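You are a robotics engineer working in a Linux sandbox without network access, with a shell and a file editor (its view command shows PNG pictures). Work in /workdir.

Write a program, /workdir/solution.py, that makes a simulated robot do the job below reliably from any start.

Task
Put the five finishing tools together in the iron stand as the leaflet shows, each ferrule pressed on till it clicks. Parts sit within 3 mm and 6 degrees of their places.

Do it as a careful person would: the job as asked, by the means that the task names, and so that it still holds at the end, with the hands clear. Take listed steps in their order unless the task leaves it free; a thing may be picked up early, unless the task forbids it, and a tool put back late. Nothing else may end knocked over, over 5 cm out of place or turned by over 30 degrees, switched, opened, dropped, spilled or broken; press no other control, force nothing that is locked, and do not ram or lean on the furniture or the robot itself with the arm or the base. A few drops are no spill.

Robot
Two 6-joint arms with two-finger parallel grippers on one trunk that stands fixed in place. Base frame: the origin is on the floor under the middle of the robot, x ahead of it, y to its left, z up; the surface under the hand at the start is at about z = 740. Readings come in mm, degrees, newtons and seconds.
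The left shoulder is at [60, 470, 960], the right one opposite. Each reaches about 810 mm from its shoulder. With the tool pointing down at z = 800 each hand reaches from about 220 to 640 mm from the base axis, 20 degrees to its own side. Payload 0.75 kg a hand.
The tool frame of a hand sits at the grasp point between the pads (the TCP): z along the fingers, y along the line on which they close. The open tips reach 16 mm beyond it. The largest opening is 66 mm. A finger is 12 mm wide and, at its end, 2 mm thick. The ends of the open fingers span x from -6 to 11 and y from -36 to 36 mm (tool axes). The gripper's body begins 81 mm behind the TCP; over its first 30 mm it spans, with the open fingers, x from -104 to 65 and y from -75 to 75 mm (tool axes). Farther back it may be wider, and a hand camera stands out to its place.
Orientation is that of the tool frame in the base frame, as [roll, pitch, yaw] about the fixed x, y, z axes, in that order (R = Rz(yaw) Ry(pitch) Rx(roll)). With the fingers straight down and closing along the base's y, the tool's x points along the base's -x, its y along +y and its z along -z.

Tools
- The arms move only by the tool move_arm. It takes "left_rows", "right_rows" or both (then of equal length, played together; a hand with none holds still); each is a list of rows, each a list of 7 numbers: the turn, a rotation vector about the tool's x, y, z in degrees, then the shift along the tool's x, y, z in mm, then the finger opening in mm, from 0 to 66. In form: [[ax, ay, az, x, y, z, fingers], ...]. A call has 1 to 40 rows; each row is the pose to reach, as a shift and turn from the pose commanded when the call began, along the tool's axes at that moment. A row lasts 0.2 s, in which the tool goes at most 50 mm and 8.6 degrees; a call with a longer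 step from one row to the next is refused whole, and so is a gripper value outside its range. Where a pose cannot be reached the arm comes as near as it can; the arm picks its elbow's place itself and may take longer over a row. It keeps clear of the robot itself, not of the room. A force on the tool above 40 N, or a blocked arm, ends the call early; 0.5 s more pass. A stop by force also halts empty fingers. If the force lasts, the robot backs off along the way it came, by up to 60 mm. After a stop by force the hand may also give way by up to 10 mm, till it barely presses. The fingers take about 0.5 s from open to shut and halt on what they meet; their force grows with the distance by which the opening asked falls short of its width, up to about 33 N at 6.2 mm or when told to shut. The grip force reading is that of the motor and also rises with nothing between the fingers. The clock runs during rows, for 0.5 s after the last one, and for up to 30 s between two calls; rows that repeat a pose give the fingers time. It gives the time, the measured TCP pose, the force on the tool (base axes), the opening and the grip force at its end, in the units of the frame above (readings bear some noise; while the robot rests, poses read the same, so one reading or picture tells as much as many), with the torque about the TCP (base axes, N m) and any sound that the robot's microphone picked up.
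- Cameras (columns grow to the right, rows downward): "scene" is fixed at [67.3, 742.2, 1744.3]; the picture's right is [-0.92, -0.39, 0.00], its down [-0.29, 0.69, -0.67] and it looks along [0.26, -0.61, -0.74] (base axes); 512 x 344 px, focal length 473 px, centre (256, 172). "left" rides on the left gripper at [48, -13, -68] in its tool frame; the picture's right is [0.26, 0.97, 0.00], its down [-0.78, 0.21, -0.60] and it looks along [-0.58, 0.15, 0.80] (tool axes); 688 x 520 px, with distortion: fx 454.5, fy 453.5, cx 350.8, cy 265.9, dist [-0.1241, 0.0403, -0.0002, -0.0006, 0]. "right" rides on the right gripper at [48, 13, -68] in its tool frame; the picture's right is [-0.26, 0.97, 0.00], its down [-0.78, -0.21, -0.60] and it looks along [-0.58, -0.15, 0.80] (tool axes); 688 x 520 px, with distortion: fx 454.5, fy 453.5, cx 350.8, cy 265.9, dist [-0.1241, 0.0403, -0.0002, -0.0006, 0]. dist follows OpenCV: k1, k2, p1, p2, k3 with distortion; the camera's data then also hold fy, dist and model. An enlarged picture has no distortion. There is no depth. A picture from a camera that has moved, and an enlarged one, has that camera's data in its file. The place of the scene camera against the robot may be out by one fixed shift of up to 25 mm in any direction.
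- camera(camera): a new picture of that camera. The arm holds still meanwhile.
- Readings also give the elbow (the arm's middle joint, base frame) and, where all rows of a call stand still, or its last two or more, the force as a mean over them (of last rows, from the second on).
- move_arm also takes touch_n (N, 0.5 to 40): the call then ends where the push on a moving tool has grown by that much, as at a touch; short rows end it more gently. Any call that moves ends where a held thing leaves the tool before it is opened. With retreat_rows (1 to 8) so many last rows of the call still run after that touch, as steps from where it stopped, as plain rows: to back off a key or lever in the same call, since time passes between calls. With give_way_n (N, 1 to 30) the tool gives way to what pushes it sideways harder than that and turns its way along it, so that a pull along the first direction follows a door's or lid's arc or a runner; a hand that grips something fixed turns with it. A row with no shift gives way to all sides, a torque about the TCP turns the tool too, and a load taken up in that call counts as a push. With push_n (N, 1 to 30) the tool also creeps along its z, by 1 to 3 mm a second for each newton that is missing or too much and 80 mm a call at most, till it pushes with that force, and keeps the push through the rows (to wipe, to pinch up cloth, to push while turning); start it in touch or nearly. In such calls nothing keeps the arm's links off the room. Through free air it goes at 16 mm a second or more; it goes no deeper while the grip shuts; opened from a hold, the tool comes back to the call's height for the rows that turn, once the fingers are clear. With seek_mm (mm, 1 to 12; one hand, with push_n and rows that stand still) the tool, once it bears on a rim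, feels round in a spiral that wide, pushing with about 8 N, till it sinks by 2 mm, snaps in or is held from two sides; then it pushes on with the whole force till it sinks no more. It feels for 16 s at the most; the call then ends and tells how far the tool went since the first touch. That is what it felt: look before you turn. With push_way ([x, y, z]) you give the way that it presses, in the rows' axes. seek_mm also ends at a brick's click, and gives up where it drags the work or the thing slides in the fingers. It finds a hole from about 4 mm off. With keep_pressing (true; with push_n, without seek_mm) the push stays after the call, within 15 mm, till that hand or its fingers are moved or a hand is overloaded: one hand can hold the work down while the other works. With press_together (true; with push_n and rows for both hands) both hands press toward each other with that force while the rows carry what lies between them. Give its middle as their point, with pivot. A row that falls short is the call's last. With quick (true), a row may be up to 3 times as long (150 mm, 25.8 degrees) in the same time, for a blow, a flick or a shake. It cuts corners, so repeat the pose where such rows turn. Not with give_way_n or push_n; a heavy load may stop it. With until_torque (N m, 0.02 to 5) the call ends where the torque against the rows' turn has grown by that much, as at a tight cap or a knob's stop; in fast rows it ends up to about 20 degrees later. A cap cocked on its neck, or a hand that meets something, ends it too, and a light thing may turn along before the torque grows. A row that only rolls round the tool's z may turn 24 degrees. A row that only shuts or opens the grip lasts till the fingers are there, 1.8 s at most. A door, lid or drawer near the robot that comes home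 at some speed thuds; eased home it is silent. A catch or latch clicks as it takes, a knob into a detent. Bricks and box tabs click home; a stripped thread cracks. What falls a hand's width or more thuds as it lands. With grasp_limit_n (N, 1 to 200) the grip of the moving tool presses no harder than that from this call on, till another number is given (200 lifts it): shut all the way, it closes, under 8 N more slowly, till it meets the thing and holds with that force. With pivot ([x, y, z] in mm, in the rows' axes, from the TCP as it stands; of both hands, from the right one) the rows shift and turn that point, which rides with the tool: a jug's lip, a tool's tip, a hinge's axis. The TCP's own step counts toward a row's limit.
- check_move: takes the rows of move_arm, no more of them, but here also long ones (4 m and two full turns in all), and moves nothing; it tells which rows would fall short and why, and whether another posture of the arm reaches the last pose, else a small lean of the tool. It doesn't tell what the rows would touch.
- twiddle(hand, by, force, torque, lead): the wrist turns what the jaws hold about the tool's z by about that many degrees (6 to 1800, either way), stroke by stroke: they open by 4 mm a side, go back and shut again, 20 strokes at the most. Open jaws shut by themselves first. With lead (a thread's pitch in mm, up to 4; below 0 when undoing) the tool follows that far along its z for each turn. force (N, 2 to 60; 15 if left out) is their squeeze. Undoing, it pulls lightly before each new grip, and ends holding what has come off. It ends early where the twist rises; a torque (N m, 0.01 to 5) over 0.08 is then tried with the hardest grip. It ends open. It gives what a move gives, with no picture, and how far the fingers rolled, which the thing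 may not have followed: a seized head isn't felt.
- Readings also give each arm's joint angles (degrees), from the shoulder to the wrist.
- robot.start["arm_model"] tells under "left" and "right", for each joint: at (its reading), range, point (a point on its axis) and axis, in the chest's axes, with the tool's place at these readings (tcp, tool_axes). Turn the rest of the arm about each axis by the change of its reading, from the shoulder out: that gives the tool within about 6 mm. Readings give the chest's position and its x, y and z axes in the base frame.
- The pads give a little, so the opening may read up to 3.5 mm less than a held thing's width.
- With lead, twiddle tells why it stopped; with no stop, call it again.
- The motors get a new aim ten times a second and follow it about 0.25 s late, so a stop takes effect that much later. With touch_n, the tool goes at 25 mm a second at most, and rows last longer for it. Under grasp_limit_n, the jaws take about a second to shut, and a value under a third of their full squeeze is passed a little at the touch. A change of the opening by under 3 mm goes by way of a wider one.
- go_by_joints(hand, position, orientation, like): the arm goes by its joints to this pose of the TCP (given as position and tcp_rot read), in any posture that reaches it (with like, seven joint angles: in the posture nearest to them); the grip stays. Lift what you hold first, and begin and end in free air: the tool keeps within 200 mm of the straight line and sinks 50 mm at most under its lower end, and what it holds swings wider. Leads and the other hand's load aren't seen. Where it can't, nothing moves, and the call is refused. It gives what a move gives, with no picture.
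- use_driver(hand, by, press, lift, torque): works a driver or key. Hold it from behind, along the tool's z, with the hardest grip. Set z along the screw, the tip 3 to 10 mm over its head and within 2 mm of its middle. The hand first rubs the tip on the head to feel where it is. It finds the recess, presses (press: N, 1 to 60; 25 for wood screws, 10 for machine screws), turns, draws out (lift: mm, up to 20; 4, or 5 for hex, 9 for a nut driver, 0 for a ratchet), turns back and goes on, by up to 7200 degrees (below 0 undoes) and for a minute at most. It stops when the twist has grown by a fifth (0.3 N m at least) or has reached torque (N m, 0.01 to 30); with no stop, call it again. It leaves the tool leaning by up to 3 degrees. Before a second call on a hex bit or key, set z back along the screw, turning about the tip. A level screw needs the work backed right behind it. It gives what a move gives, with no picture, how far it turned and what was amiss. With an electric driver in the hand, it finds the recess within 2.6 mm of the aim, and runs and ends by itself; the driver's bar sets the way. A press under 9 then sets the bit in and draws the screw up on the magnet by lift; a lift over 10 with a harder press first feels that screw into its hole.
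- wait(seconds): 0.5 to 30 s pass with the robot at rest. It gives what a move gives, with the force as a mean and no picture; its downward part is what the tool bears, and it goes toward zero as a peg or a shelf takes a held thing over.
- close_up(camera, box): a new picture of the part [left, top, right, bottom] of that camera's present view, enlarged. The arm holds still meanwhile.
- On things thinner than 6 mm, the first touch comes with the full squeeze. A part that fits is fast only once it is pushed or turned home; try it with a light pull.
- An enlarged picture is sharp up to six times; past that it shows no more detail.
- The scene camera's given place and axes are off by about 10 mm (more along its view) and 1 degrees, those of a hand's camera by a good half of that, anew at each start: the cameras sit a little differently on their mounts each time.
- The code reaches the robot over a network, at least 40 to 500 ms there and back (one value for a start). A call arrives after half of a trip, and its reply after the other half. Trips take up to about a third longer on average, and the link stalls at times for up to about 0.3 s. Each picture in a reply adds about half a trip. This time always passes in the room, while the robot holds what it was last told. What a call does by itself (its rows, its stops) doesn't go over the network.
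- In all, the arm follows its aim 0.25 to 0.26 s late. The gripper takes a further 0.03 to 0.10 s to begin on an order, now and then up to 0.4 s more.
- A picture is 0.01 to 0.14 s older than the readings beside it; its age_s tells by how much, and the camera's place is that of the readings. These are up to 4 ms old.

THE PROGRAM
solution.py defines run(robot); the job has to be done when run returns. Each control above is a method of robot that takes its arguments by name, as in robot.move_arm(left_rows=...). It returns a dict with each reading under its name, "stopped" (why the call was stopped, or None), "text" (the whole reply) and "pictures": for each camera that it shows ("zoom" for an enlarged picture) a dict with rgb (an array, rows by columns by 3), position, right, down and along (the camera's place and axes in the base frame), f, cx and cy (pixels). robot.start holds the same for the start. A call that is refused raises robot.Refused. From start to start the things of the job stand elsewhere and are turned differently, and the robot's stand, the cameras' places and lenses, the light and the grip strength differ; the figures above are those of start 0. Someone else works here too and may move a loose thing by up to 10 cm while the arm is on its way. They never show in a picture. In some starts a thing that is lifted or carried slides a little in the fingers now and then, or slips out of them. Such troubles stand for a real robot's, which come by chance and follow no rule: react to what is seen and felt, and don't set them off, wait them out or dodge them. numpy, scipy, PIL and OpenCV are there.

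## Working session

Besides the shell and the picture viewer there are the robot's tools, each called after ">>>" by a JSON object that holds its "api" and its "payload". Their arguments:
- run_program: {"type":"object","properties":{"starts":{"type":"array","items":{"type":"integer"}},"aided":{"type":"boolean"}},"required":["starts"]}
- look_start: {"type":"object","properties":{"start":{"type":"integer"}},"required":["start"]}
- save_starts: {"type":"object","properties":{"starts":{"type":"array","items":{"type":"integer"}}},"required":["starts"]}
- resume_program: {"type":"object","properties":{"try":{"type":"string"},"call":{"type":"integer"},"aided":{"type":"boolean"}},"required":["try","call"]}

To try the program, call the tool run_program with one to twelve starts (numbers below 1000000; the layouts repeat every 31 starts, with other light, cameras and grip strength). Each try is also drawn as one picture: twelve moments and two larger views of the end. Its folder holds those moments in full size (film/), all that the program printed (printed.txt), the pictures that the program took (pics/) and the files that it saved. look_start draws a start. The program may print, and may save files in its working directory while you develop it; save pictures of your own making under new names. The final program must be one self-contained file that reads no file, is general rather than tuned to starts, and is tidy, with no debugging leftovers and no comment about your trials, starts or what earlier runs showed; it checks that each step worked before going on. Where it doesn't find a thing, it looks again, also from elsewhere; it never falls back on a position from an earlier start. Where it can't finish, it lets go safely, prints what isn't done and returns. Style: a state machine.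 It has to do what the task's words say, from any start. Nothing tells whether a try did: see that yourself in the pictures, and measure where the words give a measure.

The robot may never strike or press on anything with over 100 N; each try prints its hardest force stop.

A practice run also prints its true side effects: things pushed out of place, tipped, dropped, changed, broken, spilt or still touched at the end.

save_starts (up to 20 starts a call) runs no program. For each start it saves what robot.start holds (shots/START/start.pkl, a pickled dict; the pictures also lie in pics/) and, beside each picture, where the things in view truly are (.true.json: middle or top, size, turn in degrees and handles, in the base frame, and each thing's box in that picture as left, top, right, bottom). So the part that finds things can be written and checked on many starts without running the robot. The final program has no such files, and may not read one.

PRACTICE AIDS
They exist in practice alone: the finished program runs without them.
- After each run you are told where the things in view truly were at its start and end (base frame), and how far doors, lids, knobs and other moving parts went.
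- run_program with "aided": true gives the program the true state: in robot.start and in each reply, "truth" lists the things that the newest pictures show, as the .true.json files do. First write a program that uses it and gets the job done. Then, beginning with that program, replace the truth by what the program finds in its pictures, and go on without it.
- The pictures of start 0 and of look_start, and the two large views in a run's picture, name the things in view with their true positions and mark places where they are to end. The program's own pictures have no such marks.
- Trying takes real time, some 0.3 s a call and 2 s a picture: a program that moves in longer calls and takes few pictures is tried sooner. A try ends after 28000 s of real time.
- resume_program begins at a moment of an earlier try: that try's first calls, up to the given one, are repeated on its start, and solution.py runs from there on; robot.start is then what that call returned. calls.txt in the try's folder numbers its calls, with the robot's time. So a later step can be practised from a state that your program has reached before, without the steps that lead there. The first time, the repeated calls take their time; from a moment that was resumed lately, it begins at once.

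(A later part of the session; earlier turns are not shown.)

```bash
cd /workdir && cat src/f_belief.py src/g_fit.py
```

```text
# ---------------------------------------------------------------------------------------------------------------------
# The belief: where hands, cameras and things truly are, kept in one Kalman filter
# ---------------------------------------------------------------------------------------------------------------------

def spread(shift, turn):
    """The covariance of a nudge, from its standard deviations in mm and in degrees."""
    return np.diag(np.r_[np.broadcast_to(shift, 3), np.broadcast_to(turn, 3) * DEG] ** 2)


def transport(lever):
    """Turns a nudge about one point into the same nudge about the point that lies so far off."""
    A = np.eye(6)
    A[:3, 3:] = np.cross(lever, np.eye(3))
    return A


def in_axes(R):
    return np.kron(np.eye(2), R)


class Belief:
    def __init__(self):
        self.P = np.zeros((0, 0))
        self.members = []

    def add(self, member, covariance):
        member.block = slice(len(self.P), len(self.P) + len(covariance))
        self.P = np.pad(self.P, (0, len(covariance)))
        self.P[member.block, member.block] = covariance
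        self.members.append(member)

    def remove(self, member):
        self.P = np.delete(np.delete(self.P, member.block, 0), member.block, 1)
        self.members.remove(member)
        start = 0
        for other in self.members:
            other.block = slice(start, start + other.block.stop - other.block.start)
            start = other.block.stop

    def loosen(self, member, covariance):
        self.P[member.block, member.block] += covariance

    def reset(self, member, covariance):
        self.P[member.block] = self.P[:, member.block] = 0
        self.loosen(member, covariance)

    def rows(self, member, J):
        H = np.zeros((len(J), len(self.P)))
        H[:, member.block] = J if member in self.members else 0
        return H

    def update(self, observe, information):
        """An iterated Kalman step. observe() gives what is still unexplained, and its Jacobian."""
        done = np.zeros(len(self.P))
        for _ in range(3):
            rest, H = observe()
            gain = self.P @ H.T @ np.linalg.solve(information @ H @ self.P @ H.T + np.eye(len(H)), information)
            step = gain @ (rest + H @ done) - done
            done += step
            for member in self.members:
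                member.correct(step[member.block])
        self.P -= gain @ H @ self.P
        self.P = (self.P + self.P.T) / 2


class Hand(Arm):
    """An arm with the errors of its readings: joint offsets, local drift, flex, its base and its camera's mount."""

    DRIFT = np.array([0.03, 0.04, 0.05, 0.08, 0.08, 0.08]) * DEG
    DOUBT = np.r_[np.array([1, 1, 1, 3, 3, 3.5]) * DEG, DRIFT, [0.25] * 6, 5, 5, 1.5, 0.6 * DEG, 0.6 * DEG, 0,
                  [6] * 3, [0.6 * DEG] * 3]

    def __init__(self, robot, side, belief):
        super().__init__(robot, side)
        self.belief = belief
        self.offsets, self.drift, self.flex = np.zeros((3, 6))
        self.origin = self.base
        self.given_mount = inv(links(self.base, self.q)[-1]) @ Picture(robot.start["pictures"][side]).given
        self.mount = self.given_mount
        self.seen_at = self.q
        self.table_tint = None      # as its camera shows it
        self.finger_views = 0
        self.load = None
        belief.add(self, np.diag(self.DOUBT ** 2))

    def correct(self, step):
        self.offsets, self.drift = self.offsets + step[:6], self.drift + step[6:12]
        self.flex = self.flex + step[12:18]
        self.origin, self.mount = nudged(self.origin, step[18:24]), nudged(self.mount, step[24:])

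    def frames(self, q):
        return links(self.origin, q + self.offsets + self.drift + self.flex * sag(q))

    def tool(self, q=None):
        return self.frames(self.q if q is None else q)[-1]

    def joints(self, T):
        """The readings at which the tool truly has a pose."""
        q = joints_for(self.origin, T) - self.offsets - self.drift
        return q - self.flex * sag(q)

    def tool_rows(self, point):
        """How the errors nudge the tool about a point."""
        J = self.motion(point)
        return self.belief.rows(self, np.c_[J, J, J * sag(self.q), transport(point - self.origin[:3, 3]), J * 0])

    def motion(self, point):
        """How each joint nudges the tool about a point."""
        frames = self.frames(self.q)
        return transport(point - frames[-1][:3, 3]) @ jacobian(frames)

    def camera(self):
        return self.tool() @ self.mount

    def camera_rows(self, point):
        J = transport(point - self.camera()[:3, 3]) @ in_axes(self.tool()[:3, :3])
        return self.tool_rows(point) + self.belief.rows(self, np.c_[np.zeros((6, 24)), J])

    def note_view(self, q):
        """The drift holds only near the posture in which it was seen."""
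        self.q = q
        keep = 0.98 * np.exp(-norm(q - self.seen_at) / (25 * DEG))
        self.seen_at, self.drift = q, self.drift * keep
        rows = slice(self.block.start + 6, self.block.start + 12)
        self.belief.P[rows] *= keep
        self.belief.P[:, rows] *= keep
        fresh = self.DOUBT ** 2 * 0.006 ** 2 * (1 - keep)
        fresh[6:12] = self.DRIFT ** 2 * (1 - keep ** 2)
        self.belief.loosen(self, np.diag(fresh))


class Thing:
    """Something on the table, in the stand or, with a holder, in a hand. Its pose is then in the tool's frame."""

    def __init__(self, kind, T, colour=None):
        self.kind, self.local, self.colour = kind, T, colour
        self.hits = self.misses = 0         # how often pictures showed it, and how often they have not since
        self.likeness = {}                  # the evidence for each motif of a head, or each colour of a handle
        self.close_looks = self.relays = 0
        self.clicked = False
        self.holder = None
        self.bearer = None          # what it has been fitted onto
        self.block = slice(0, 0)    # its place in the belief

    @property
    def name(self):
        return f"{self.colour or ''} {self.kind.name}".strip()

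    @property
    def pose(self):
        return self.holder.tool() @ self.local if self.holder else self.local

    @property
    def middle(self):
        return apply(self.pose, self.kind.shape.middle)

    @property
    def freedom(self):
        """The covariance of how it may give by about a mm."""
        if self.holder:
            return spread((1, 0.3, 1), (2, 4, 2))
        if self.bearer:
            return spread((0.4, 0.4, 1), (0.5, 0.5, 4))
        if self.kind is STAND:
            return spread((1, 1, 0.005), (0.002, 0.002, 0.5))
        if abs(self.local[2, 2]) > 0.97:
            return spread((1, 1, 0.01), (0.02, 0.02, 4))
        return spread((1, 1, 0.3), (1.5, 1.5, 2.5))

    def correct(self, step):
        self.local = nudged(self.local, step)

    def rows(self, belief):
        """How the errors nudge it."""
        if not self.holder:
            return belief.rows(self, np.eye(6))
        return self.holder.tool_rows(self.pose[:3, 3]) + belief.rows(self, in_axes(self.holder.tool()[:3, :3]))
# ---------------------------------------------------------------------------------------------------------------------
# Laying shapes onto pictures
# ---------------------------------------------------------------------------------------------------------------------

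class Shot:
    """A picture from a hand's camera, with the things that may show in it."""

    def __init__(self, hand, data, things):
        self.hand, self.things = hand, things
        self.picture = Picture(data)
        frames = links(hand.base, hand.q)
        tool = self.picture.given @ inv(hand.given_mount)
        self.q = hand.q + np.linalg.solve(jacobian(frames), gap(frames[-1], tool))
        self.fingers = Thing(Kind("fingers", finger_shape(round(hand.width, 1)), [], 1), np.eye(4))
        self.fingers.holder = hand
        self.enlarged = not self.picture.dist.any()
        self.fields, self.fits = {}, {}
        tint = tints(self.picture.rgb)
        first = hand.table_tint is None
        hand.table_tint = table_tint(tint, TABLE_TINT if first else hand.table_tint, 0.1 if first else 0.035)
        self.paints = paints(tint - hand.table_tint.astype(np.float32))

    def settle(self):
        """Takes the camera and the things from the belief as it now is."""
        self.camera = self.hand.camera()
        self.eye, self.to_camera = self.camera[:3, 3], inv(self.camera)
        self.poses = {thing: thing.pose for thing in [self.fingers, *self.things]}

    def pixels(self, points):
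        return self.picture.project(apply(self.to_camera, points))

    def in_view(self, points):
        local = apply(self.to_camera, points)
        return (local[..., 2] > 0.6 * norm(local)) & self.picture.inside(self.picture.project(local))

    def may_show(self, thing):
        middle, radius = apply(self.to_camera @ self.poses[thing], thing.kind.shape.middle), thing.kind.shape.radius
        border = -(radius + 15) * self.picture.focal[0] / max(middle[2] - radius, 1)
        return middle[2] + radius > 0.6 * norm(middle) and self.picture.inside(self.picture.project(middle), border)

    def plainly_shows(self, thing):
        corners = apply(thing.pose, thing.kind.shape.corners)
        return self.in_view(corners).all() and self.hidden(corners, self.screens(thing, thing.pose)).mean() < 0.25

    def painted(self, *names):
        return np.isin(self.paints, [PAINTS.index(name) for name in names])

    def shares(self, pixels):
        """How much of each paint there is at some pixels."""
        counts = np.bincount(sample(self.paints, pixels, cv2.INTER_NEAREST), minlength=len(PAINTS))
        return dict(zip(PAINTS, counts / max(len(pixels), 1)))

    def on_level(self, pixels, height):
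        """Where the rays through pixels meet a level at a height over the table."""
        rays = self.picture.rays(pixels) @ self.camera[:3, :3].T
        return self.eye + rays * (TABLE + height - self.eye[2]) / np.minimum(rays[..., 2:], -0.05)

    def scale(self, point):
        """Pixels to the mm."""
        return self.picture.focal[0] / max(apply(self.to_camera, point)[2], 40)

    def screens(self, thing, T):
        """The others that may hide some of a thing at a pose."""
        def cone(shape, place):
            sight = apply(place, shape.middle) - self.eye
            return unit(sight), np.arcsin(min((shape.radius + 4) / norm(sight), 1)) * 1.1

        axis, angle = cone(thing.kind.shape, T)
        cones = {other: cone(other.kind.shape, place) for other, place in self.poses.items() if other is not thing}
        return [other for other, (way, width) in cones.items() if way @ axis > np.cos(min(angle + width, np.pi))]

    def hidden(self, points, screens):
        hidden = np.zeros(len(points), bool)
        for other in screens:
            into = inv(self.poses[other])
            grow = 0.7 if other is self.fingers else 0.3
            hidden |= other.kind.shape.hides(apply(into, self.eye), apply(into, points), grow)
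        return hidden

    def outline(self, shape, T, screens, level=0):
        """The edge points of a shape that show: in the base frame, in the picture, and their normals there."""
        points, pixels, normals = self.picture.halved(level).outline(shape, self.to_camera @ T, 3)
        points = apply(T, points)
        shown = ~self.hidden(points, screens)
        return points[shown], pixels[shown], normals[shown]

    def silhouette(self, thing, grow=0):
        """A mask of the picture where a thing is."""
        mask = np.zeros(self.picture.rgb.shape[:2], np.uint8)
        for piece in [thing.kind.shape.corners] if thing.kind is FERRULE else thing.kind.shape.pieces:
            corners = apply(self.to_camera @ thing.pose, piece)
            if len(corners) == 8:
                corners = np.concatenate([np.linspace(corners, other, 7) for other in corners]).reshape(-1, 3)
            corners = corners[corners[:, 2] > 0.55 * norm(corners)]
            if len(corners) > 2:
                hull = cv2.convexHull(np.round(self.picture.project(corners)).astype(np.int32))
                cv2.fillConvexPoly(mask, hull, 1)
                cv2.polylines(mask, [hull], True, 1, 2 * grow + 1)
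        return mask.view(bool)

    def field(self, level):
        if level not in self.fields:
            self.fields[level] = cv2.GaussianBlur(edge_field(self.picture.halved(level).tone), (0, 0), 0.9)
        return self.fields[level]

    def motion(self, T, points, normals, level=0):
        """How far nudges of a thing at T move its points along directions in the picture."""
        local = apply(self.to_camera, points)
        picture = self.picture.halved(level)
        gradient = np.c_[normals, -(normals * local[:, :2]).sum(1) / local[:, 2]] * picture.focal[0] / local[:, 2:]
        gradient *= 1 + 2 * picture.dist[0] * (local[:, :2] ** 2).sum(1, keepdims=True) / local[:, 2:] ** 2 * 0.7
        gradient = gradient @ self.camera[:3, :3].T
        return np.c_[gradient, np.cross(points - T[:3, 3], gradient)]

    def roughly(self, shape, T):
        """How well a shape lies on the picture's edges, at the best of some shifts by a few mm."""
        level = int(np.clip(np.log2(self.scale(T[:3, 3]) / 0.65), 0, 3))
        _, pixels, normals = self.picture.halved(level).outline(shape, self.to_camera @ T, 2.5, exact=False)
        shifts = np.array(list(itertools.product(range(-4, 5), repeat=2)))
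        field = sample(self.field(level), pixels + shifts[:, None])
        return (field * doubled(normals)).sum((1, 2)).max() / (len(pixels) + 8)

    def misfit(self, shape, T, instead=None):
        """The share of a shape's area in which the picture shows brass beyond it or no brass in it."""
        thing = Thing(Kind("", shape, [], 0), T)
        own = self.silhouette(thing)
        near = cv2.dilate(own.view(np.uint8), np.ones((int(7 * self.scale(T[:3, 3])),) * 2)).view(bool)
        for other in set(self.screens(thing, T)) - {instead}:
            near &= ~self.silhouette(other, 1)
        wrong = np.where(own, self.painted("table"), self.painted("yellow")) & near
        return cv2.erode(wrong.view(np.uint8), np.ones((2, 2))).sum() / max((own & near).sum(), 1)

    def search(self, kind, T, doubt, screens, count):
        """The few likeliest poses near T, by trying all shifts of a few bent outlines; and the picture level used."""
        shape = kind.shape
        points, pixels, normals = self.outline(shape, T, screens)
        if len(points) < 10:
            return [], 0
        moves = np.stack([self.motion(T, points, normals * 0 + way) for way in np.eye(2)], 1)
        shift = moves.mean(0)
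        blur = shift @ doubt @ shift.T
        root = np.linalg.cholesky(doubt)
        _, sizes, modes = np.linalg.svd(np.einsum("px,pxn->pn", normals, moves - shift) @ root, full_matrices=False)
        sizes /= np.sqrt(len(points))
        wide = np.sqrt(np.linalg.eigvalsh(blur)[-1])
        coarsest = np.log2(self.scale(points.mean(0)) * min(shape.radius, 22) / 14)
        level = int(np.clip(min(np.log2(max(wide / 4, sizes[0])), coarsest), 0, 3))
        if max(wide, sizes[0]) < 1.2 * 2 ** level:
            return [T], level

        reach = int(min(3 * wide / 2 ** level, 90)) + 2
        field = np.pad(self.field(level), ((reach, reach), (reach, reach), (0, 0)))
        offsets = np.stack(np.meshgrid(*[np.arange(-reach, reach + 1)] * 2), -1) * 2 ** level
        penalty = 0.008 * (offsets @ np.linalg.inv(blur + np.eye(2)) * offsets).sum(-1)
        some = slice(None, None, len(points) // 90 + 1)
        local, ways = apply(inv(T), points[some]), doubled(normals[some])
        steps = [min(int(size / 2 ** level / 1.1), most) for size, most in zip(sizes, (6, 2, 1))]
        picture, found = self.picture.halved(level), []
        for amounts in itertools.product(*[np.arange(-k, k + 1) * 2.6 / (k + 0.5) for k in steps]):
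            if norm(amounts) < 2.7:
                bend = root @ (np.array(amounts) @ modes[:3])
                bent = nudged(T, bend - doubt @ shift.T @ np.linalg.solve(blur, shift @ bend))
                spots = picture.project(apply(self.to_camera @ bent, local))
                score = -penalty - 0.008 * norm(amounts) ** 2
                for (x, y), way in zip(np.clip(np.round(spots), 0, picture.size - 1).astype(int), ways / len(ways)):
                    score += field[y:y + 2 * reach + 1, x:x + 2 * reach + 1] @ way
                offset = offsets.reshape(-1, 2)[score.argmax()]
                sight = spots.mean(0) + [[0, 0], offset / 2 ** level]
                swing = pose(turn_onto(*picture.rays(sight)))
                found.append((score.max(), self.camera @ swing @ self.to_camera @ bent))
        return [place for _, place in sorted(found, key=lambda option: -option[0])[:count]], level

    def fit(self, thing, doubt, count=1, pinned=False, instead=None):
        """The best fit of a thing within a doubt about its pose, or None where too little of it would show.
        Pinned, its place in the picture is about right even though the camera's is in doubt."""
        kind, T = thing.kind, thing.pose
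        screens = lambda place: [other for other in self.screens(thing, place) if other is not instead]
        sight = unit(thing.middle - self.eye)
        across = np.c_[np.linalg.svd(sight[None])[2][1:], np.zeros((2, 3))] @ transport(thing.middle - T[:3, 3])
        if pinned:
            doubt = np.linalg.inv(np.linalg.inv(doubt) + across.T @ across / 3.5 ** 2)
        starts, level = self.search(kind, T, doubt, screens(T), count)
        fits = [Fit(self, kind, T, doubt, start, screens(start), level) for start in starts]
        return max((fit for fit in fits if fit.count), key=lambda fit: fit.agreement, default=None)


class Fit:
    """A shape laid onto a picture's edges: its pose, how well the edges agree with it and what they tell."""

    def __init__(self, shot, kind, expected, doubt, T, screens, coarse):
        self.kind, self.expected, self.count, self.agreement = kind, expected, 0, 0.0
        scale = shot.scale(apply(T, kind.shape.middle))
        prior = np.linalg.inv(doubt)
        finer = [(level, blur) for level in range(coarse, -1, -1) for blur in (1.3, 0.9)]
        for level, blur in [(coarse, 2.6), (coarse, 1.8), *finer]:
            blur += 0.05 * scale / 2 ** level
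            points, pixels, normals = shot.outline(kind.shape, T, screens, level)
            if len(points) < 8:
                return
            offsets, strengths = shot.picture.halved(level).edge_candidates(pixels, normals, int(2.5 * blur) + 2)
            best = (np.log(strengths + 1e-3) - offsets ** 2 / (4 * blur ** 2)).argmax(1)
            rest, strength = offsets[np.arange(len(best)), best], strengths[np.arange(len(best)), best]
            weights = np.clip((strength - 1.3) / 3, 0, 1) / (1 + (rest / blur) ** 2 / 2) ** 2
            J = np.c_[shot.motion(T, points, normals, level), np.ones(len(points))]     # last: all edges seem fatter
            if kind.fold == 0:
                J[:, 3:6] -= np.outer(J[:, 3:6] @ T[:3, 2], T[:3, 2])
            weighted = J.T * weights * min(1, 60 / len(points)) / (0.5 * blur) ** 2
            H, g = weighted @ J, weighted @ rest
            share = H[:6, 6] / (H[6, 6] + 1 / 0.35 ** 2)
            H, g = H[:6, :6] - np.outer(share, H[6, :6]), g[:6] - share * g[6]
            step = np.linalg.solve(H + prior, g + prior @ gap(T, expected))
            T = nudged(T, step)
        self.pose, self.count, self.agreement = T, len(points), weights.mean()
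        self.shown = len(points) / len(shot.outline(kind.shape, T, [])[0].tolist() or [0])
        self.whole = self.shown * shot.in_view(apply(T, kind.shape.corners)).mean()
        self.shares = shot.shares(pixels - normals * max(1.2 * scale, 2))
        self.seen = shot.to_camera @ T
        self.beyond = np.linalg.solve(H + 1e-3 * prior, g - H @ step)       # what the edges alone would add
        floor = spread(0.02 + 3e-4 * norm(T[:3, 3] - shot.eye), 0.05)
        self.information = np.linalg.solve(np.eye(6) + H @ floor, H)

    def observer(self, hand, thing):
        def observe():
            T = thing.pose
            return gap(T, hand.camera() @ self.seen) + self.beyond, relative_rows(hand, thing)
        return observe

    def surprise(self, hand, thing, slack=0.0):
        """The squared distance of the fit from the belief, in standard deviations."""
        rest, H = self.observer(hand, thing)()
        doubt = H @ hand.belief.P @ H.T + slack
        return rest @ np.linalg.solve(np.eye(6) + self.information @ doubt, self.information @ rest)


def relative_rows(hand, thing):
    """How the errors nudge a thing as seen from a hand's camera."""
    return thing.rows(hand.belief) - hand.camera_rows(thing.pose[:3, 3])


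def relative_doubt(hand, thing):
    H = relative_rows(hand, thing)
    return H @ hand.belief.P @ H.T


def slack_of(thing):
    """A thing's freedom in the base's axes."""
    A = in_axes(thing.holder.tool()[:3, :3]) if thing.holder else np.eye(6)
    return A @ thing.freedom @ A.T
```

```bash
cd /workdir && cat src/h_find.py
```

```text
# ---------------------------------------------------------------------------------------------------------------------
# Finding things that are not known yet
# ---------------------------------------------------------------------------------------------------------------------

COLOURS = [colour for colour, _ in TOOLS]
MAP_CORNER, MAP_SIZE = np.array([60.0, -480.0]), (780, 1100)      # 1 mm cells, rows along x
LEVELS = np.array([9, 14, 19, 24, 29, 35, 55, 77, 87, 91, 101, 119, 132, 200])
PLATFORM = 175                                                      # the robot's own platform reaches to this x
WORK_AREA = np.array([[175, -400], [800, 540]])


def in_work_area(points):
    return ((points[..., :2] > WORK_AREA[0]) & (points[..., :2] < WORK_AREA[1])).all(-1)


def explained(shot, grow):
    """The mask of the fingers and of all known things."""
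    return np.any([shot.silhouette(thing, grow) for thing in shot.poses if shot.may_show(thing)], axis=0)


def rings(shot, height, radii, mask, least):
    """The centres of level rings of some radii at a height, the clearest first."""
    corners = shot.on_level(shot.picture.size * np.array([[0, 0], [0, 1], [1, 0], [1, 1]]), height)[:, :2]
    low, high = np.maximum(corners.min(0), WORK_AREA[0]), np.minimum(corners.max(0), WORK_AREA[1])
    if (high - low).min() < 30:
        return []
    x, y = np.meshgrid(*map(np.arange, low, high))
    points = np.dstack([x, y, x * 0 + TABLE + height])
    pixels = shot.pixels(points)
    valid = shot.in_view(points) & (sample(mask.view(np.uint8), pixels) > 0)
    field = edge_field(sample(shot.picture.halved(0).tone, pixels)) * valid[..., None]
    offsets = np.stack(np.meshgrid(*[np.arange(-15.0, 16)] * 2), -1).reshape(-1, 2)
    band = sum(np.exp(-(norm(offsets) - radius) ** 2 / 1.2) for radius in radii)
    kernel = (doubled(unit(offsets)) * (band / band.sum())[:, None]).reshape(31, 31, 2)
    score = sum(cv2.filter2D(field[..., k].astype(np.float32), -1, kernel[..., k]) for k in (0, 1))
    peaks = (score > least) & (score == cv2.dilate(score, np.ones((13, 13))))
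    return points[peaks][np.argsort(-score[peaks])[:8]]


def blobs(shot, mask, least, most):
    """The patches of a mask whose area lies between two values (square mm), each as its pixels."""
    count, labels, stats, _ = cv2.connectedComponentsWithStats(cv2.morphologyEx(
        mask.view(np.uint8), cv2.MORPH_CLOSE, np.ones((5, 5))))
    for k in np.flatnonzero(stats[1:, cv2.CC_STAT_AREA] > least) + 1:
        pixels = np.argwhere(labels == k)[:, ::-1]
        middle = shot.on_level(pixels.mean(0), 10)
        if least < len(pixels) / shot.scale(middle) ** 2 < most and in_work_area(middle):
            yield pixels


def best_fit(fits):
    return max(filter(None, fits), key=lambda fit: fit.agreement, default=None)


def try_poses(shot, kind, poses, give, count=2):
    """The best fit of a kind from a few of many rough poses; give is how far off they may be, in mm."""
    scored = [(shot.roughly(kind.shape, T), k) for k, T in enumerate(poses)] if len(poses) > count else None
    chosen = [poses[k] for _, k in sorted(scored, reverse=True)[:count]] if scored else poses
    things = [Thing(kind, T) for T in chosen]
    return best_fit(shot.fit(thing, relative_doubt(shot.hand, thing) + thing.freedom * give ** 2 + spread(0.1, 0.1),
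                             pinned=True) for thing in things)


def find_stand(shot):
    holes = rings(shot, STAND_HEIGHT - 1, [12.4], ~explained(shot, 2), 0.4)
    pairs = [(a, b) for a, b in itertools.combinations(holes, 2) if abs(norm(b - a) - 50) < 5]
    poses = [pose(rz(heading(b - a)), (*a[:2], TABLE)) @ pose(None, (-x, 0, 0))
             for a, b in pairs[:3] for x in SOCKETS[:-1]]
    fit = try_poses(shot, STAND, poses, 3, 3)
    if fit and fit.agreement > 0.6 and fit.shown > 0.55 and fit.shares["dark"] > 0.6:
        beyond = apply(fit.pose, [(x, y, STAND_HEIGHT) for x in (-150, 150) for y in (-15, 0, 15)])
        ends = [end[shot.in_view(end) & ~shot.hidden(end, [shot.fingers])] for end in (beyond[:3], beyond[3:])]
        rims = apply(fit.pose, [(x, 0, STAND_HEIGHT) for x in (-120, 120)])
        if any(len(end) > 1 and shot.shares(shot.pixels(end))["dark"] == 0 and shot.in_view(rim)
               and shot.shares(shot.pixels(rim[None]))["dark"] for end, rim in zip(ends, rims)):
            yield fit


def lacquers(fit):
    return {colour: fit.shares[colour] * (0.5 if colour == "white" else 1) for colour in COLOURS}


def find_standing_handles(shot):
    wood = cv2.dilate((shot.painted("wood") & ~explained(shot, 2)).view(np.uint8), np.ones((7, 7))).view(bool)
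    for top in rings(shot, HANDLE_LENGTH, [7.5, 3.4], wood, 0.3) if wood.any() else ():
        fit = try_poses(shot, HANDLE, [pose(None, (*top[:2], TABLE))], 1.5)
        if fit and fit.agreement > 0.58 and fit.whole > 0.5 and max(lacquers(fit).values()) > 0.13:
            yield fit


def steel(fit):
    return sum(fit.shares[name] for name in ("white", "table", "dark", "other")) > 0.85 and fit.shares["white"] > 0.12


def on_bare_table(shot, fit, share):
    """Whether the table shows round so much of a fit."""
    around = apply(fit.pose, fit.kind.shape.middle) + level(circle(fit.kind.shape.radius + 4), 0)
    around = around[shot.in_view(around) & ~shot.hidden(around, shot.poses)]
    return shot.shares(shot.pixels(around))["table"] > share


def find_standing_ferrules(shot):
    for top in rings(shot, 13.5, [9.85, 7.7], ~explained(shot, 2), 0.27):
        fit = try_poses(shot, FERRULE, [pose(None, (*top[:2], TABLE))], 1.5)
        if fit and fit.agreement > 0.55 and fit.whole > 0.7 and steel(fit) and on_bare_table(shot, fit, 0.4):
            yield fit


def placed(shot, pixels, rests, shape, step):
    """Each of some rests, turned every so many degrees and set where a patch of the picture shows."""
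    turned = [spin(2, turn) @ rest for rest in rests for turn in np.arange(0, 360, step) * DEG]
    spots = [shot.on_level((pixels.min(0) + pixels.max(0) + 2 * pixels.mean(0)) / 4, apply(T, shape.middle)[2] - TABLE)
             for T in turned]
    return [shifted(T, (*spot[:2], 0)) for T, spot in zip(turned, spots)]


def find_heads(shot, kinds, leaning):
    for pixels in (patch for names in (["yellow", "wood"], ["yellow"])
                   for patch in blobs(shot, shot.painted(*names) & ~explained(shot, 2), 200, 1700)):
        around = cv2.convexHull(pixels)[:, 0] * 1.3 - 0.3 * pixels.mean(0)
        if shot.shares(around)["table"] < 0.2 or shot.shares(pixels)["yellow"] < 0.15:
            continue
        fits = [try_poses(shot, kind, placed(shot, pixels, kind.rests, kind.shape, 15), 3, 1 + (kind.fold == 0))
                for kind in kinds]
        if leaning and max((fit.agreement for fit in fits if fit), default=0) < 0.6:
            for kind in leaning:
                rolls = np.arange(0, 360 / kind.fold, 30) * DEG if kind.fold else [0]
                rests = [resting(kind.shape, ry(tilt * DEG) @ rz(roll)) for tilt in range(30, 131, 20) for roll in rolls]
                fits.append(try_poses(shot, kind, placed(shot, pixels, rests, kind.shape, 20), 6, 4))
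        fit = best_fit(fits)
        if fit and fit.agreement > 0.55 and fit.whole > 0.7 and fit.shares["yellow"] + fit.shares["wood"] > 0.5:
            if shot.misfit(fit.kind.shape, fit.pose) < 0.14:
                yield fit


def find_lying_handles(shot, colours):
    for colour in colours:
        for pixels in blobs(shot, shot.painted(colour, "wood") & ~explained(shot, 2), 700, 3500):
            fit = try_poses(shot, HANDLE, placed(shot, pixels, HANDLE.rests[1:], HANDLE.shape, 8), 3)
            if fit and fit.agreement > 0.6 and fit.whole > 0.6 and fit.shares[colour] > 0.4:
                yield fit


def find_lying_ferrules(shot):
    for pixels in blobs(shot, shot.painted("white", "dark", "other") & ~explained(shot, 2), 50, 700):
        fit = try_poses(shot, FERRULE, placed(shot, pixels, FERRULE.rests[1:], FERRULE.shape, 20)[:9], 3, 3)
        if fit and fit.agreement > 0.55 and fit.whole > 0.7 and steel(fit) and on_bare_table(shot, fit, 0.5):
            yield fit


class Chart:
    """What else stands on the table, carved from pictures: low clutter, and the leaflets and the wall at the back."""

    def __init__(self, shots=()):
        self.clutter = np.full(MAP_SIZE, 101, np.uint8)
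        paper = np.broadcast_to(np.arange(MAP_SIZE[0])[:, None] + MAP_CORNER[0] > 570, MAP_SIZE)
        if shots:
            self.clutter, paper = self.carve(shots)
        self.clutter[:int(PLATFORM - MAP_CORNER[0])] = 101
        self.wall = sum(sign * cv2.distanceTransform(side.astype(np.uint8), cv2.DIST_L2, 5)
                        for sign, side in ((1, ~paper), (-1, paper)))

    @staticmethod
    def carve(shots):
        views = []
        for shot in shots:
            shot.hand.q, q = shot.q, shot.hand.q
            shot.settle()
            table = cv2.morphologyEx(shot.painted("table").view(np.uint8), cv2.MORPH_OPEN, np.ones((3, 3)))
            marks = np.where(table, 1, np.where(shot.painted("white"), 6, 2)) * ~explained(shot, 4)
            views.append((shot, marks.astype(np.uint8)))
            shot.hand.q = q

        def marks_at(points):
            result = np.zeros(len(points), np.uint8)
            for shot, marks in views:
                some = np.flatnonzero(shot.in_view(points))
                result[some] |= sample(marks, shot.pixels(points[some]), cv2.INTER_NEAREST)
            return result

        cells = np.stack(np.mgrid[0.5:MAP_SIZE[0]:2, 0.5:MAP_SIZE[1]:2], -1) + MAP_CORNER
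        ground = marks_at(level(cells.reshape(-1, 2), TABLE + 2)).reshape(cells.shape[:2])
        solid = cv2.morphologyEx((ground % 4 == 2).view(np.uint8), cv2.MORPH_OPEN, np.ones((3, 3))).view(bool)
        heights = np.zeros(solid.shape, np.uint8)
        for top in LEVELS[LEVELS < 30]:
            heights[solid] = top
            solid[solid] = marks_at(level(cells[solid], TABLE + top)) % 2 == 0
        white = cv2.morphologyEx((ground == 6).view(np.uint8), cv2.MORPH_CLOSE, np.ones((3, 3)))
        white = cv2.morphologyEx(white, cv2.MORPH_OPEN, np.ones((5, 41))).view(bool)
        behind_table = np.cumsum(ground % 2, 0) > 20
        paper = np.logical_or.accumulate(white & behind_table & (cells[..., 0] > 520), 0)
        return [layer.repeat(2, 0).repeat(2, 1) for layer in (heights, paper)]


# ---------------------------------------------------------------------------------------------------------------------
# The world: all that the pictures have told
# ---------------------------------------------------------------------------------------------------------------------

class World:
    def __init__(self, robot):
        self.robot = robot
        self.belief = Belief()
        self.hands = [Hand(robot, side, self.belief) for side in SHOULDERS]
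        self.things = []
        self.label_evidence = 0.0
        self.chart = Chart()

    def all(self, kind, colour=None):
        return [thing for thing in self.things if thing.kind is kind and colour in (None, thing.colour)]

    @property
    def stand(self):
        return next(iter(self.all(STAND)), None)

    def forget(self, thing):
        self.things.remove(thing)
        self.belief.remove(thing)

    def put(self, thing, T, give, holder=None, bearer=None):
        """Notes that a thing has been taken up, set down or fitted, at a pose that may be off by so many mm."""
        thing.holder, thing.bearer = holder, bearer
        thing.local = inv(holder.tool()) @ T if holder else T
        thing.misses = 0
        self.belief.reset(thing, thing.freedom * give ** 2)

    def anchor(self):
        """From now on the stand counts as the fixed point, and all else is in doubt against it."""
        self.belief.update(lambda: (np.zeros(6), self.stand.rows(self.belief)), np.linalg.inv(spread(0.02, 0.01)))

    def digest(self, hand, data):
        """Brings the belief up to date with a picture."""
        shot = Shot(hand, data, self.things)
        hand.note_view(shot.q)
        shot.settle()
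        if hand.finger_views < 3 and not hand.load:
            hand.finger_views += bool(self.track(shot, shot.fingers))
        order = sorted(self.things, key=lambda thing: (thing.misses, thing.hits < 2, -thing.kind.shape.radius))
        shot.fits = {thing: self.track(shot, thing) for thing in order if shot.may_show(thing)}
        for thing in order:
            if thing.misses >= min(thing.hits, 2) and not (thing.holder or thing.bearer or thing.kind is STAND):
                self.forget(thing)
        shot.settle()
        if shot.fits.get(self.stand):
            self.read_label(shot)
        return shot

    def track(self, shot, thing):
        """Finds a known thing in a picture, where it was or near it."""
        doubt = 2 * relative_doubt(shot.hand, thing) + spread(0.15, 0.15)
        for give in (0.3, 3.5) if thing is not shot.fingers else (0,):
            fit = shot.fit(thing, doubt + slack_of(thing) * give ** 2, 2)
            if not fit or fit.count < 25 or fit.shown < 0.2:
                return None
            if fit.agreement > (0.5 if fit.shown > 0.4 else 0.6):
                self.absorb(shot, thing, fit)
                return fit
        thing.misses += fit.whole > 0.6 and fit.count > 50 and fit.agreement < 0.42
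        return None

    def absorb(self, shot, thing, fit):
        """Updates the belief by a fit. What is too surprising is put down to the thing having given."""
        gives = [0, 0.2, 0.5, 1.2, 3, 7] if thing in self.things else [0]
        surprises = [fit.surprise(shot.hand, thing, slack_of(thing) * give ** 2) for give in gives]
        k = next(k for k, surprise in enumerate(surprises) if surprise < max(18, surprises[-1] + 10))
        if gives[k]:
            self.belief.loosen(thing, thing.freedom * gives[k] ** 2)
        self.belief.update(fit.observer(shot.hand, thing), fit.information / max(surprises[k] / 12, 1))
        thing.hits, thing.misses = thing.hits + 1, 0
        if thing.kind is HANDLE:
            thing.likeness = {colour: thing.likeness.get(colour, 0) + share for colour, share in lacquers(fit).items()}
            thing.colour = max(thing.likeness, key=thing.likeness.get)
        shot.settle()

    def read_label(self, shot):
        """Turns the stand's frame so that the label is where it belongs."""
        stand = self.stand
        for sign, T in ((1, stand.pose), (-1, stand.pose @ spin(2, np.pi))):
            points = apply(T, LABEL)
            facing = -unit(shot.eye - points.mean(0)) @ T[:3, 1]
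            points = points[shot.in_view(points) & ~shot.hidden(points, shot.screens(stand, T))]
            if facing * shot.scale(T[:3, 3]) > 0.35 and len(points) > 15:
                light = sample(shot.picture.tone, shot.pixels(points)).mean(-1)
                beside = apply(T, LABEL + [44, 0, 0])
                beside = beside[shot.in_view(beside) & ~shot.hidden(beside, shot.screens(stand, T))]
                if len(beside) > 10:
                    contrast = np.median(light) - np.median(sample(shot.picture.tone, shot.pixels(beside)).mean(-1))
                    self.label_evidence += sign * np.clip(contrast / 25 - 1, -1, 1)
        if self.label_evidence < 0:
            stand.local, self.label_evidence = stand.local @ spin(2, np.pi), -self.label_evidence

    def identify(self, shot, head):
        """Weighs which motif a head bears, and takes the likeliest."""
        T, fits = head.pose, {}
        for kind in HEADS.values():
            rolls = [T @ spin(2, roll) for roll in np.arange(0, 360 / (kind.fold or 360), 12) * DEG]
            options = sorted(rolls, key=lambda option: -shot.roughly(kind.shape, option))[:2]
            if not head.holder and not head.bearer:
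                rests = [spin(2, heading(T[:3, 2])) @ rest for rest in kind.rests if abs(rest[2, 2] - T[2, 2]) < 0.3]
                options = options[:2 - len(rests)] + [
                    shifted(rest, (apply(T, 30 * UP) - apply(rest, 30 * UP)) * [1, 1, 0]) for rest in rests]
            doubt = relative_doubt(shot.hand, head) + spread(1.2, 4)
            fits[kind] = best_fit(shot.fit(Thing(kind, option), doubt, instead=head) for option in options)
        if all(fits.values()) and min(fit.shown for fit in fits.values()) > 0.45:
            for kind, fit in fits.items():
                likeness = fit.agreement - 2 * shot.misfit(kind.shape, fit.pose, instead=head)
                head.likeness[kind] = head.likeness.get(kind, 0) + likeness * min(shot.scale(head.middle), 6)
            best = max(head.likeness, key=head.likeness.get)
            head.close_looks += 1
            if best is not head.kind:
                head.kind, head.local = best, head.local @ inv(T) @ fits[best].expected
                self.belief.loosen(head, spread(1.2, 4))
                self.absorb(shot, head, fits[best])
            return fits

    def discover(self, shot, thorough=False):
        """Adds what a picture shows beyond the known things."""
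        colours = [colour for colour in COLOURS if not self.all(HANDLE, colour)]
        heads = [kind for kind in HEADS.values() if not self.all(kind)]
        finders = [find_stand(shot) if not self.stand else (), find_standing_handles(shot),
                   find_lying_handles(shot, colours) if thorough else (),
                   find_heads(shot, HEADS.values(), heads if thorough else []), find_standing_ferrules(shot),
                   find_lying_ferrules(shot) if thorough and len(self.all(FERRULE)) < 5 else ()]
        for fit in itertools.chain(*finders):
            thing = Thing(fit.kind, fit.expected)
            if all(norm(other.middle - thing.middle) > 9 for other in self.things):
                self.things.append(thing)
                self.belief.add(thing, thing.freedom * 5 ** 2 + spread((60, 60, 0), (0, 0, 10)))
                self.absorb(shot, thing, fit)
```

```bash
cd /workdir && cat src/i_plan.py
```

```text
# ---------------------------------------------------------------------------------------------------------------------
# Planning: free room, postures, grasps and paths
# ---------------------------------------------------------------------------------------------------------------------

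PARKED = np.array([0, -15, 105, 0, 90, 0]) * DEG
BACK_OFF = 55.0
RELAY_COST = 5.0


def cell_of(spots):
    cells = np.clip((spots - MAP_CORNER + 0.5).astype(int), 0, np.array(MAP_SIZE) - 1)
    return cells[..., 0] * MAP_SIZE[1] + cells[..., 1]


class Obstacles:
    """The table, the leaning leaflets behind it and everything on it, as upright prisms."""

    def __init__(self, things, chart):
        self.wall = chart.wall
        heights = np.zeros(MAP_SIZE, np.uint8)
        pieces = [apply(thing.pose, piece) for thing in things for piece in thing.kind.shape.pieces]
        for piece in sorted(pieces, key=lambda piece: piece[:, 2].max()):
            outline = cv2.convexHull(np.round((piece[:, :2] - MAP_CORNER)[:, ::-1] * 8).astype(np.int32))
            top = LEVELS[np.searchsorted(LEVELS[:-1], piece[:, 2].max() - TABLE - 0.7)]
            cv2.fillConvexPoly(heights, outline, int(top), cv2.LINE_8, 3)
        heights = np.maximum(heights, chart.clutter)
        self.levels = np.intersect1d(LEVELS, np.flatnonzero(np.bincount(heights.ravel()))).astype(np.float32)
        self.gaps = np.zeros((heights.size, len(self.levels)), np.uint8)
        for k, top in enumerate(self.levels):
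            distance = cv2.distanceTransform((heights < top).view(np.uint8), cv2.DIST_L2, 5)
            self.gaps[:, k] = np.minimum(distance * 3, 255).ravel()

    def distance(self, points):
        height = points[..., 2] - TABLE
        result = 0.97 * self.wall.ravel()[cell_of(points[..., :2] - height[..., None] * [0.24, 0])].astype(float)
        low = height < self.levels.max(initial=-100) + 80
        if low.any():
            aside = self.gaps[cell_of(points[low][:, :2])] / np.float32(3)
            above = height[low][:, None].astype(np.float32) - self.levels
            outside = np.sqrt((aside ** 2 + np.maximum(above, 0) ** 2).min(1))
            inside = np.where(aside == 0, above, 0).min(1)
            result[low] = np.minimum(result[low], np.where(inside < 0, inside, outside))
        return result

    def room(self, tools, balls):
        """How much room is left round balls (x, y, z, radius) that ride with the tool, at each tool pose."""
        return (self.distance(apply(tools, balls[:, :3])) - balls[:, 3]).min(-1)


def headroom(tools, balls):
    """The same for the table."""
    return (tools[..., 2, :3] @ balls[:, :3].T + tools[..., 2, 3:] - balls[:, 3]).min(-1) - TABLE


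def load_balls(kind, local):
    """Balls that enclose a part held at a pose in the tool's frame."""
    corners = kind.shape.corners
    points = corners[np.unique(np.round(corners / 4), axis=0, return_index=True)[1]]
    middle = np.linspace(corners[:, 2].min(), corners[:, 2].max(), 9)[1:-1]
    radius = kind.width / 2
    return np.r_[np.c_[apply(local, points), np.zeros(len(points))],
                 np.c_[apply(local, middle[:, None] * UP), np.full(len(middle), radius)]]


def strain(q):
    """The cost of postures near a joint's limit, near full stretch or near a straight wrist."""
    inside = np.minimum(q - LOWEST, HIGHEST - q) / DEG
    cost = (np.maximum(0, 1 - inside / [15, 7, 30, 25, 25, 15]) ** 2).sum(-1) * 3 + 0.15 * abs(q[..., 3])
    return np.where((inside > 2).all(-1), cost, np.inf)


def backed(tools, distance):
    return tools @ pose(None, (0, 0, -distance))


def reach_cost(hand, obstacles, tools, width, least):
    """The cost of gripping at each tool pose: posture and room, there and on the way in."""
    low = headroom(tools, gripper_balls(width - 1))
    cost = np.where(low > -1.3, strain(hand.joints(tools)) + 2 * np.exp(-np.maximum(low, -2) / 1.2), np.inf)
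    able = np.isfinite(cost)
    others = [strain(hand.joints(T)) for T in (backed(tools[able], BACK_OFF), shifted(tools[able], 35 * UP))]
    cost[able] += 0.2 * sum(others)
    room = np.full(cost.shape, np.inf)
    balls = gripper_balls(width + 6)
    for distance in (0, 10, 22, 37, BACK_OFF):
        able = np.isfinite(cost) & (room > least)
        room[able] = np.minimum(room[able], obstacles.room(backed(tools[able], distance), balls) + 0.01 * distance)
    return np.where(room > least, cost + 6 * np.exp(-np.maximum(room, least) / 1.5), np.inf)


def gripping_cost(hand, obstacles, tools, width, least):
    """As reach_cost, for fingers that point downward; closing out of level costs extra."""
    able = (tools[..., 2, 2] < -0.05) & (abs(tools[..., 2, 1]) < 0.72)
    cost = np.full(able.shape, np.inf)
    cost[able] = reach_cost(hand, obstacles, tools[able], width, least) + 10 * tools[able][:, 2, 1] ** 2
    return cost


def alike(kind, T):
    """The poses that look like T, turned about the part's axis."""
    return T @ spin(2, HEADINGS[::len(HEADINGS) // kind.fold if kind.fold else 1])


def blindness(hand, kind, grasps):
    """The cost of a camera that looks across the part's axis, since it judges distance worse than direction."""
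    sight = unit(apply(grasps, PINCH) - apply(grasps, hand.mount[:3, 3]))
    return 0.0 if kind is HANDLE else 2.5 * (1 - sight[..., 2] ** 2)


def fitting_costs(hand, obstacles, kind, goal):
    """The cost of fitting a part with each of its listed grasps, at the best of the turns that look alike."""
    cost = gripping_cost(hand, obstacles, goal @ kind.grasps, kind.width, 0.5) + blindness(hand, kind, kind.grasps)
    step = len(HEADINGS) // kind.fold if kind.fold else 1
    return np.min([np.roll(cost, k, -1) for k in range(0, len(HEADINGS), step)], axis=0)


class Pick:
    """The best of many random grasps of a part, counting what it then costs to fit it or to set it down again."""

    def __init__(self, hands, obstacles, kind, T, fits, relay_cost, least=0.5, count=3000):
        self.cost, self.hand = np.inf, None
        chance = np.random.default_rng(count)
        for hand, fit in zip(hands, fits):
            radial = heading(T[:3, 3] - hand.base[:3, 3])
            tilt, side = chance.uniform(0, 1.25, count), chance.normal(radial, 0.8, count)
            way = (spin(2, side) @ spin(1, np.pi - tilt))[:, :3, 2] @ T[:3, :3]
            lean, around = np.arccos(-way[:, 2]), np.arctan2(way[:, 1], way[:, 0])
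            flip = chance.integers(0, 2, count)
            cant = chance.choice([0, 0, 0.3, 0.7], count) * chance.uniform(-1, 1, count)
            grasps = kind.grasp(lean, flip * np.pi + cant, around)
            askew = abs(grasps[:, 2, 1])
            able = (lean > kind.lean_range[0]) & (lean < kind.lean_range[1]) & (askew < kind.most_askew)
            row = abs(lean[:, None] - kind.leans).argmin(1)
            onward = fit[row, flip, np.round(around / HEADINGS[1]).astype(int)] + 25 * abs(cant)
            onward[abs(lean - kind.leans[row]) > 4 * DEG] = np.inf
            onward = np.minimum(onward, relay_cost + 3 * abs(lean - kind.natural_lean))
            cost = np.full(count, np.inf)
            for low, high in ((-1, 0.01), (0.01, 0.25), (0.25, 1)):
                some = able & (askew > low) & (askew <= high) & (onward + 10 * askew < cost.min())
                cost[some] = gripping_cost(hand, obstacles, T @ grasps[some], kind.width + 14 * max(low, 0), least)
                cost[some] += onward[some] + 10 * askew[some]
            best = cost.argmin()
            if cost[best] < self.cost:
                self.cost, self.hand, self.grasp, self.askew = cost[best], hand, grasps[best], askew[best]


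def cheapest(cost, count):
    """A mask of the few lowest finite costs."""
    return np.isfinite(cost) & (cost <= np.partition(cost.ravel(), count - 1)[count - 1])


def free_spots(obstacles, count):
    """Places on the table, within reach of the hands, with room round them."""
    spots = np.array([(x, y) for x in range(260, 500, 15) for y in range(-240, 300, 15)], float)
    room = obstacles.gaps[cell_of(spots), 0] / 3
    score = np.minimum(room, 60) - 0.03 * abs(spots[:, 1]) - 0.02 * abs(spots[:, 0] - 350)
    for _ in range(count):
        spot = spots[score.argmax()]
        if score.max() > 20:
            yield spot
        score[norm(spots - spot) < 70] = 0


def resting_costs(hand, obstacles, kind, rests, grasps):
    """The cost of each grasp at each pose on the table, for each of the turns that look alike."""
    turns = alike(kind, np.eye(4))
    tools = rests[:, None, None] @ turns[:, None] @ grasps
    skew = abs(tools[..., 2, 1]) + (tools[..., 2, 2] > -0.2)
    able = skew < skew.min(1, keepdims=True) + 0.1
    able[:, np.arange(len(turns)) % 3 > 0] &= len(turns) < len(HEADINGS) or kind.name in HEADS
    cost = np.full(able.shape, np.inf)
    cost[able] = gripping_cost(hand, obstacles, tools[able], kind.width, 1.0)
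    return cost


def plan_relay(hands, hand, now, later, kind, grasp, fits):
    """Where to set a held part down, so that a hand can fit it later: the cost, and the part's pose."""
    head = kind.name in HEADS
    rests = np.array([spin(2, turn, (*spot, 0)) @ rest for spot in free_spots(now, 8)
                      for rest in kind.rests[:-1] for turn in (HEADINGS[::3] if head else [0])]).reshape(-1, 4, 4)
    down = resting_costs(hand, now, kind, rests, grasp[None])[..., 0]
    able = np.isfinite(down.min(1))
    if not able.any():
        return np.inf, None
    rests, down = rests[able], down[able]
    tools = kind.rests[0] @ alike(kind, np.eye(4))[:, None, None, None] @ kind.grasps
    skew = (abs(tools[..., 2, 1]) + (tools[..., 2, 2] > -0.2)).min(0)
    distinct = np.arange(len(HEADINGS)) < len(HEADINGS) // (kind.fold or len(HEADINGS))
    onward = np.full(len(rests), 20.0)
    for other, fit in zip(hands, fits):
        chosen = cheapest(np.where(distinct, fit + 10 * skew ** 2, np.inf), 6)
        cost = resting_costs(other, later, kind, rests, kind.grasps[chosen]).min(1) + fit[chosen]
        onward = np.minimum(onward, cost.min(1, initial=np.inf))
    best = (down.min(1) + onward).argmin()
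    return down[best].min() + onward[best], alike(kind, rests[best])[down[best].argmin()]


def plan_view(hand, obstacles, point, distance, toward, opening=OPEN):
    """A posture from which the camera sees a point between the fingers, about along a direction; and its cost."""
    tilt, side, roll = np.meshgrid(np.arange(-32, 81, 8) * DEG, np.arange(-75, 76, 25) * DEG, np.arange(-2, 3) * 0.7)
    radial = heading(point - hand.base[:3, 3])
    tools = (spin(2, radial + side, point) @ spin(1, np.pi - tilt) @ spin(2, roll)).reshape(-1, 4, 4)
    eye = hand.mount[:3, 3]
    sight = unit(np.array([6, 0, 28]) - eye)
    tools = tools @ pose(None, -eye - distance * sight)
    q = hand.joints(tools)
    cost = 0.2 * strain(q) + 8 * (1 - tools[:, :3, :3] @ sight @ toward) + 0.1 * norm(q - hand.q)
    able = np.isfinite(cost)
    balls = gripper_balls(opening)
    room = np.minimum(obstacles.room(tools[able], balls), headroom(tools[able], balls))
    cost[able] += np.where(room > 15, 0, np.inf)
    best = np.where(np.isfinite(cost), cost, np.inf).argmin()
    return q[best], cost[best] if np.isfinite(cost[best]) else np.inf


def plan_path(hand, obstacles, goal, balls):
    """Joint waypoints to a posture, as low as leaves room; near its ends the path may be as tight as they are."""
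    def room(q):
        tools = hand.frames(q)[-1]
        return np.minimum(obstacles.room(tools, balls), headroom(tools, balls)), tools[..., :3, 3]

    ends = np.array([hand.q, goal])
    end_room, end_points = room(ends)

    def shortfall(a, b):
        left, points = room(np.linspace(a, b, int(abs(b - a) @ [55, 55, 40, 20, 20, 10]) + 3))
        wanted = (end_room - 2 + 0.12 * norm(points[:, None] - end_points)).min(1, initial=14)
        return max((wanted - left).max(), 0)

    def raised(q):
        T = hand.tool(q)
        inward = unit((hand.base - T)[:3, 3] * [1, 1, 0])
        steps = [(30, 0), (60, 0), (95, 0), (95, 50), (135, 0), (135, 60), (190, 60), (190, 140)]
        vias = [(up + back / 2, hand.joints(shifted(T, up * UP + back * inward))) for up, back in steps]
        return [(0, q, 0)] + [(cost, via, shortfall(q, via)) for cost, via in vias if within_limits(via)]

    pairs = sorted(itertools.product(raised(hand.q), raised(goal)), key=lambda pair: pair[0][0] + pair[1][0])
    best = (np.inf, None)
    for detour in (0, 0.3, 0.6, 1):
        for (_, a, short_a), (_, b, short_b) in pairs[::-4 if detour else 1]:
            if max(short_a, short_b) < best[0]:
                middle = (a + b) / 2
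                middle[1:5] += detour * (PARKED - middle)[1:5]
                path = [a, middle, b] if detour else [a, b]
                short = max(short_a, short_b, *map(shortfall, path, path[1:]))
                best = min(best, (short, [*path, goal]), key=lambda option: option[0])
                if short == 0:
                    return best[1]
    return best[1] if best[0] < 10 else None
```

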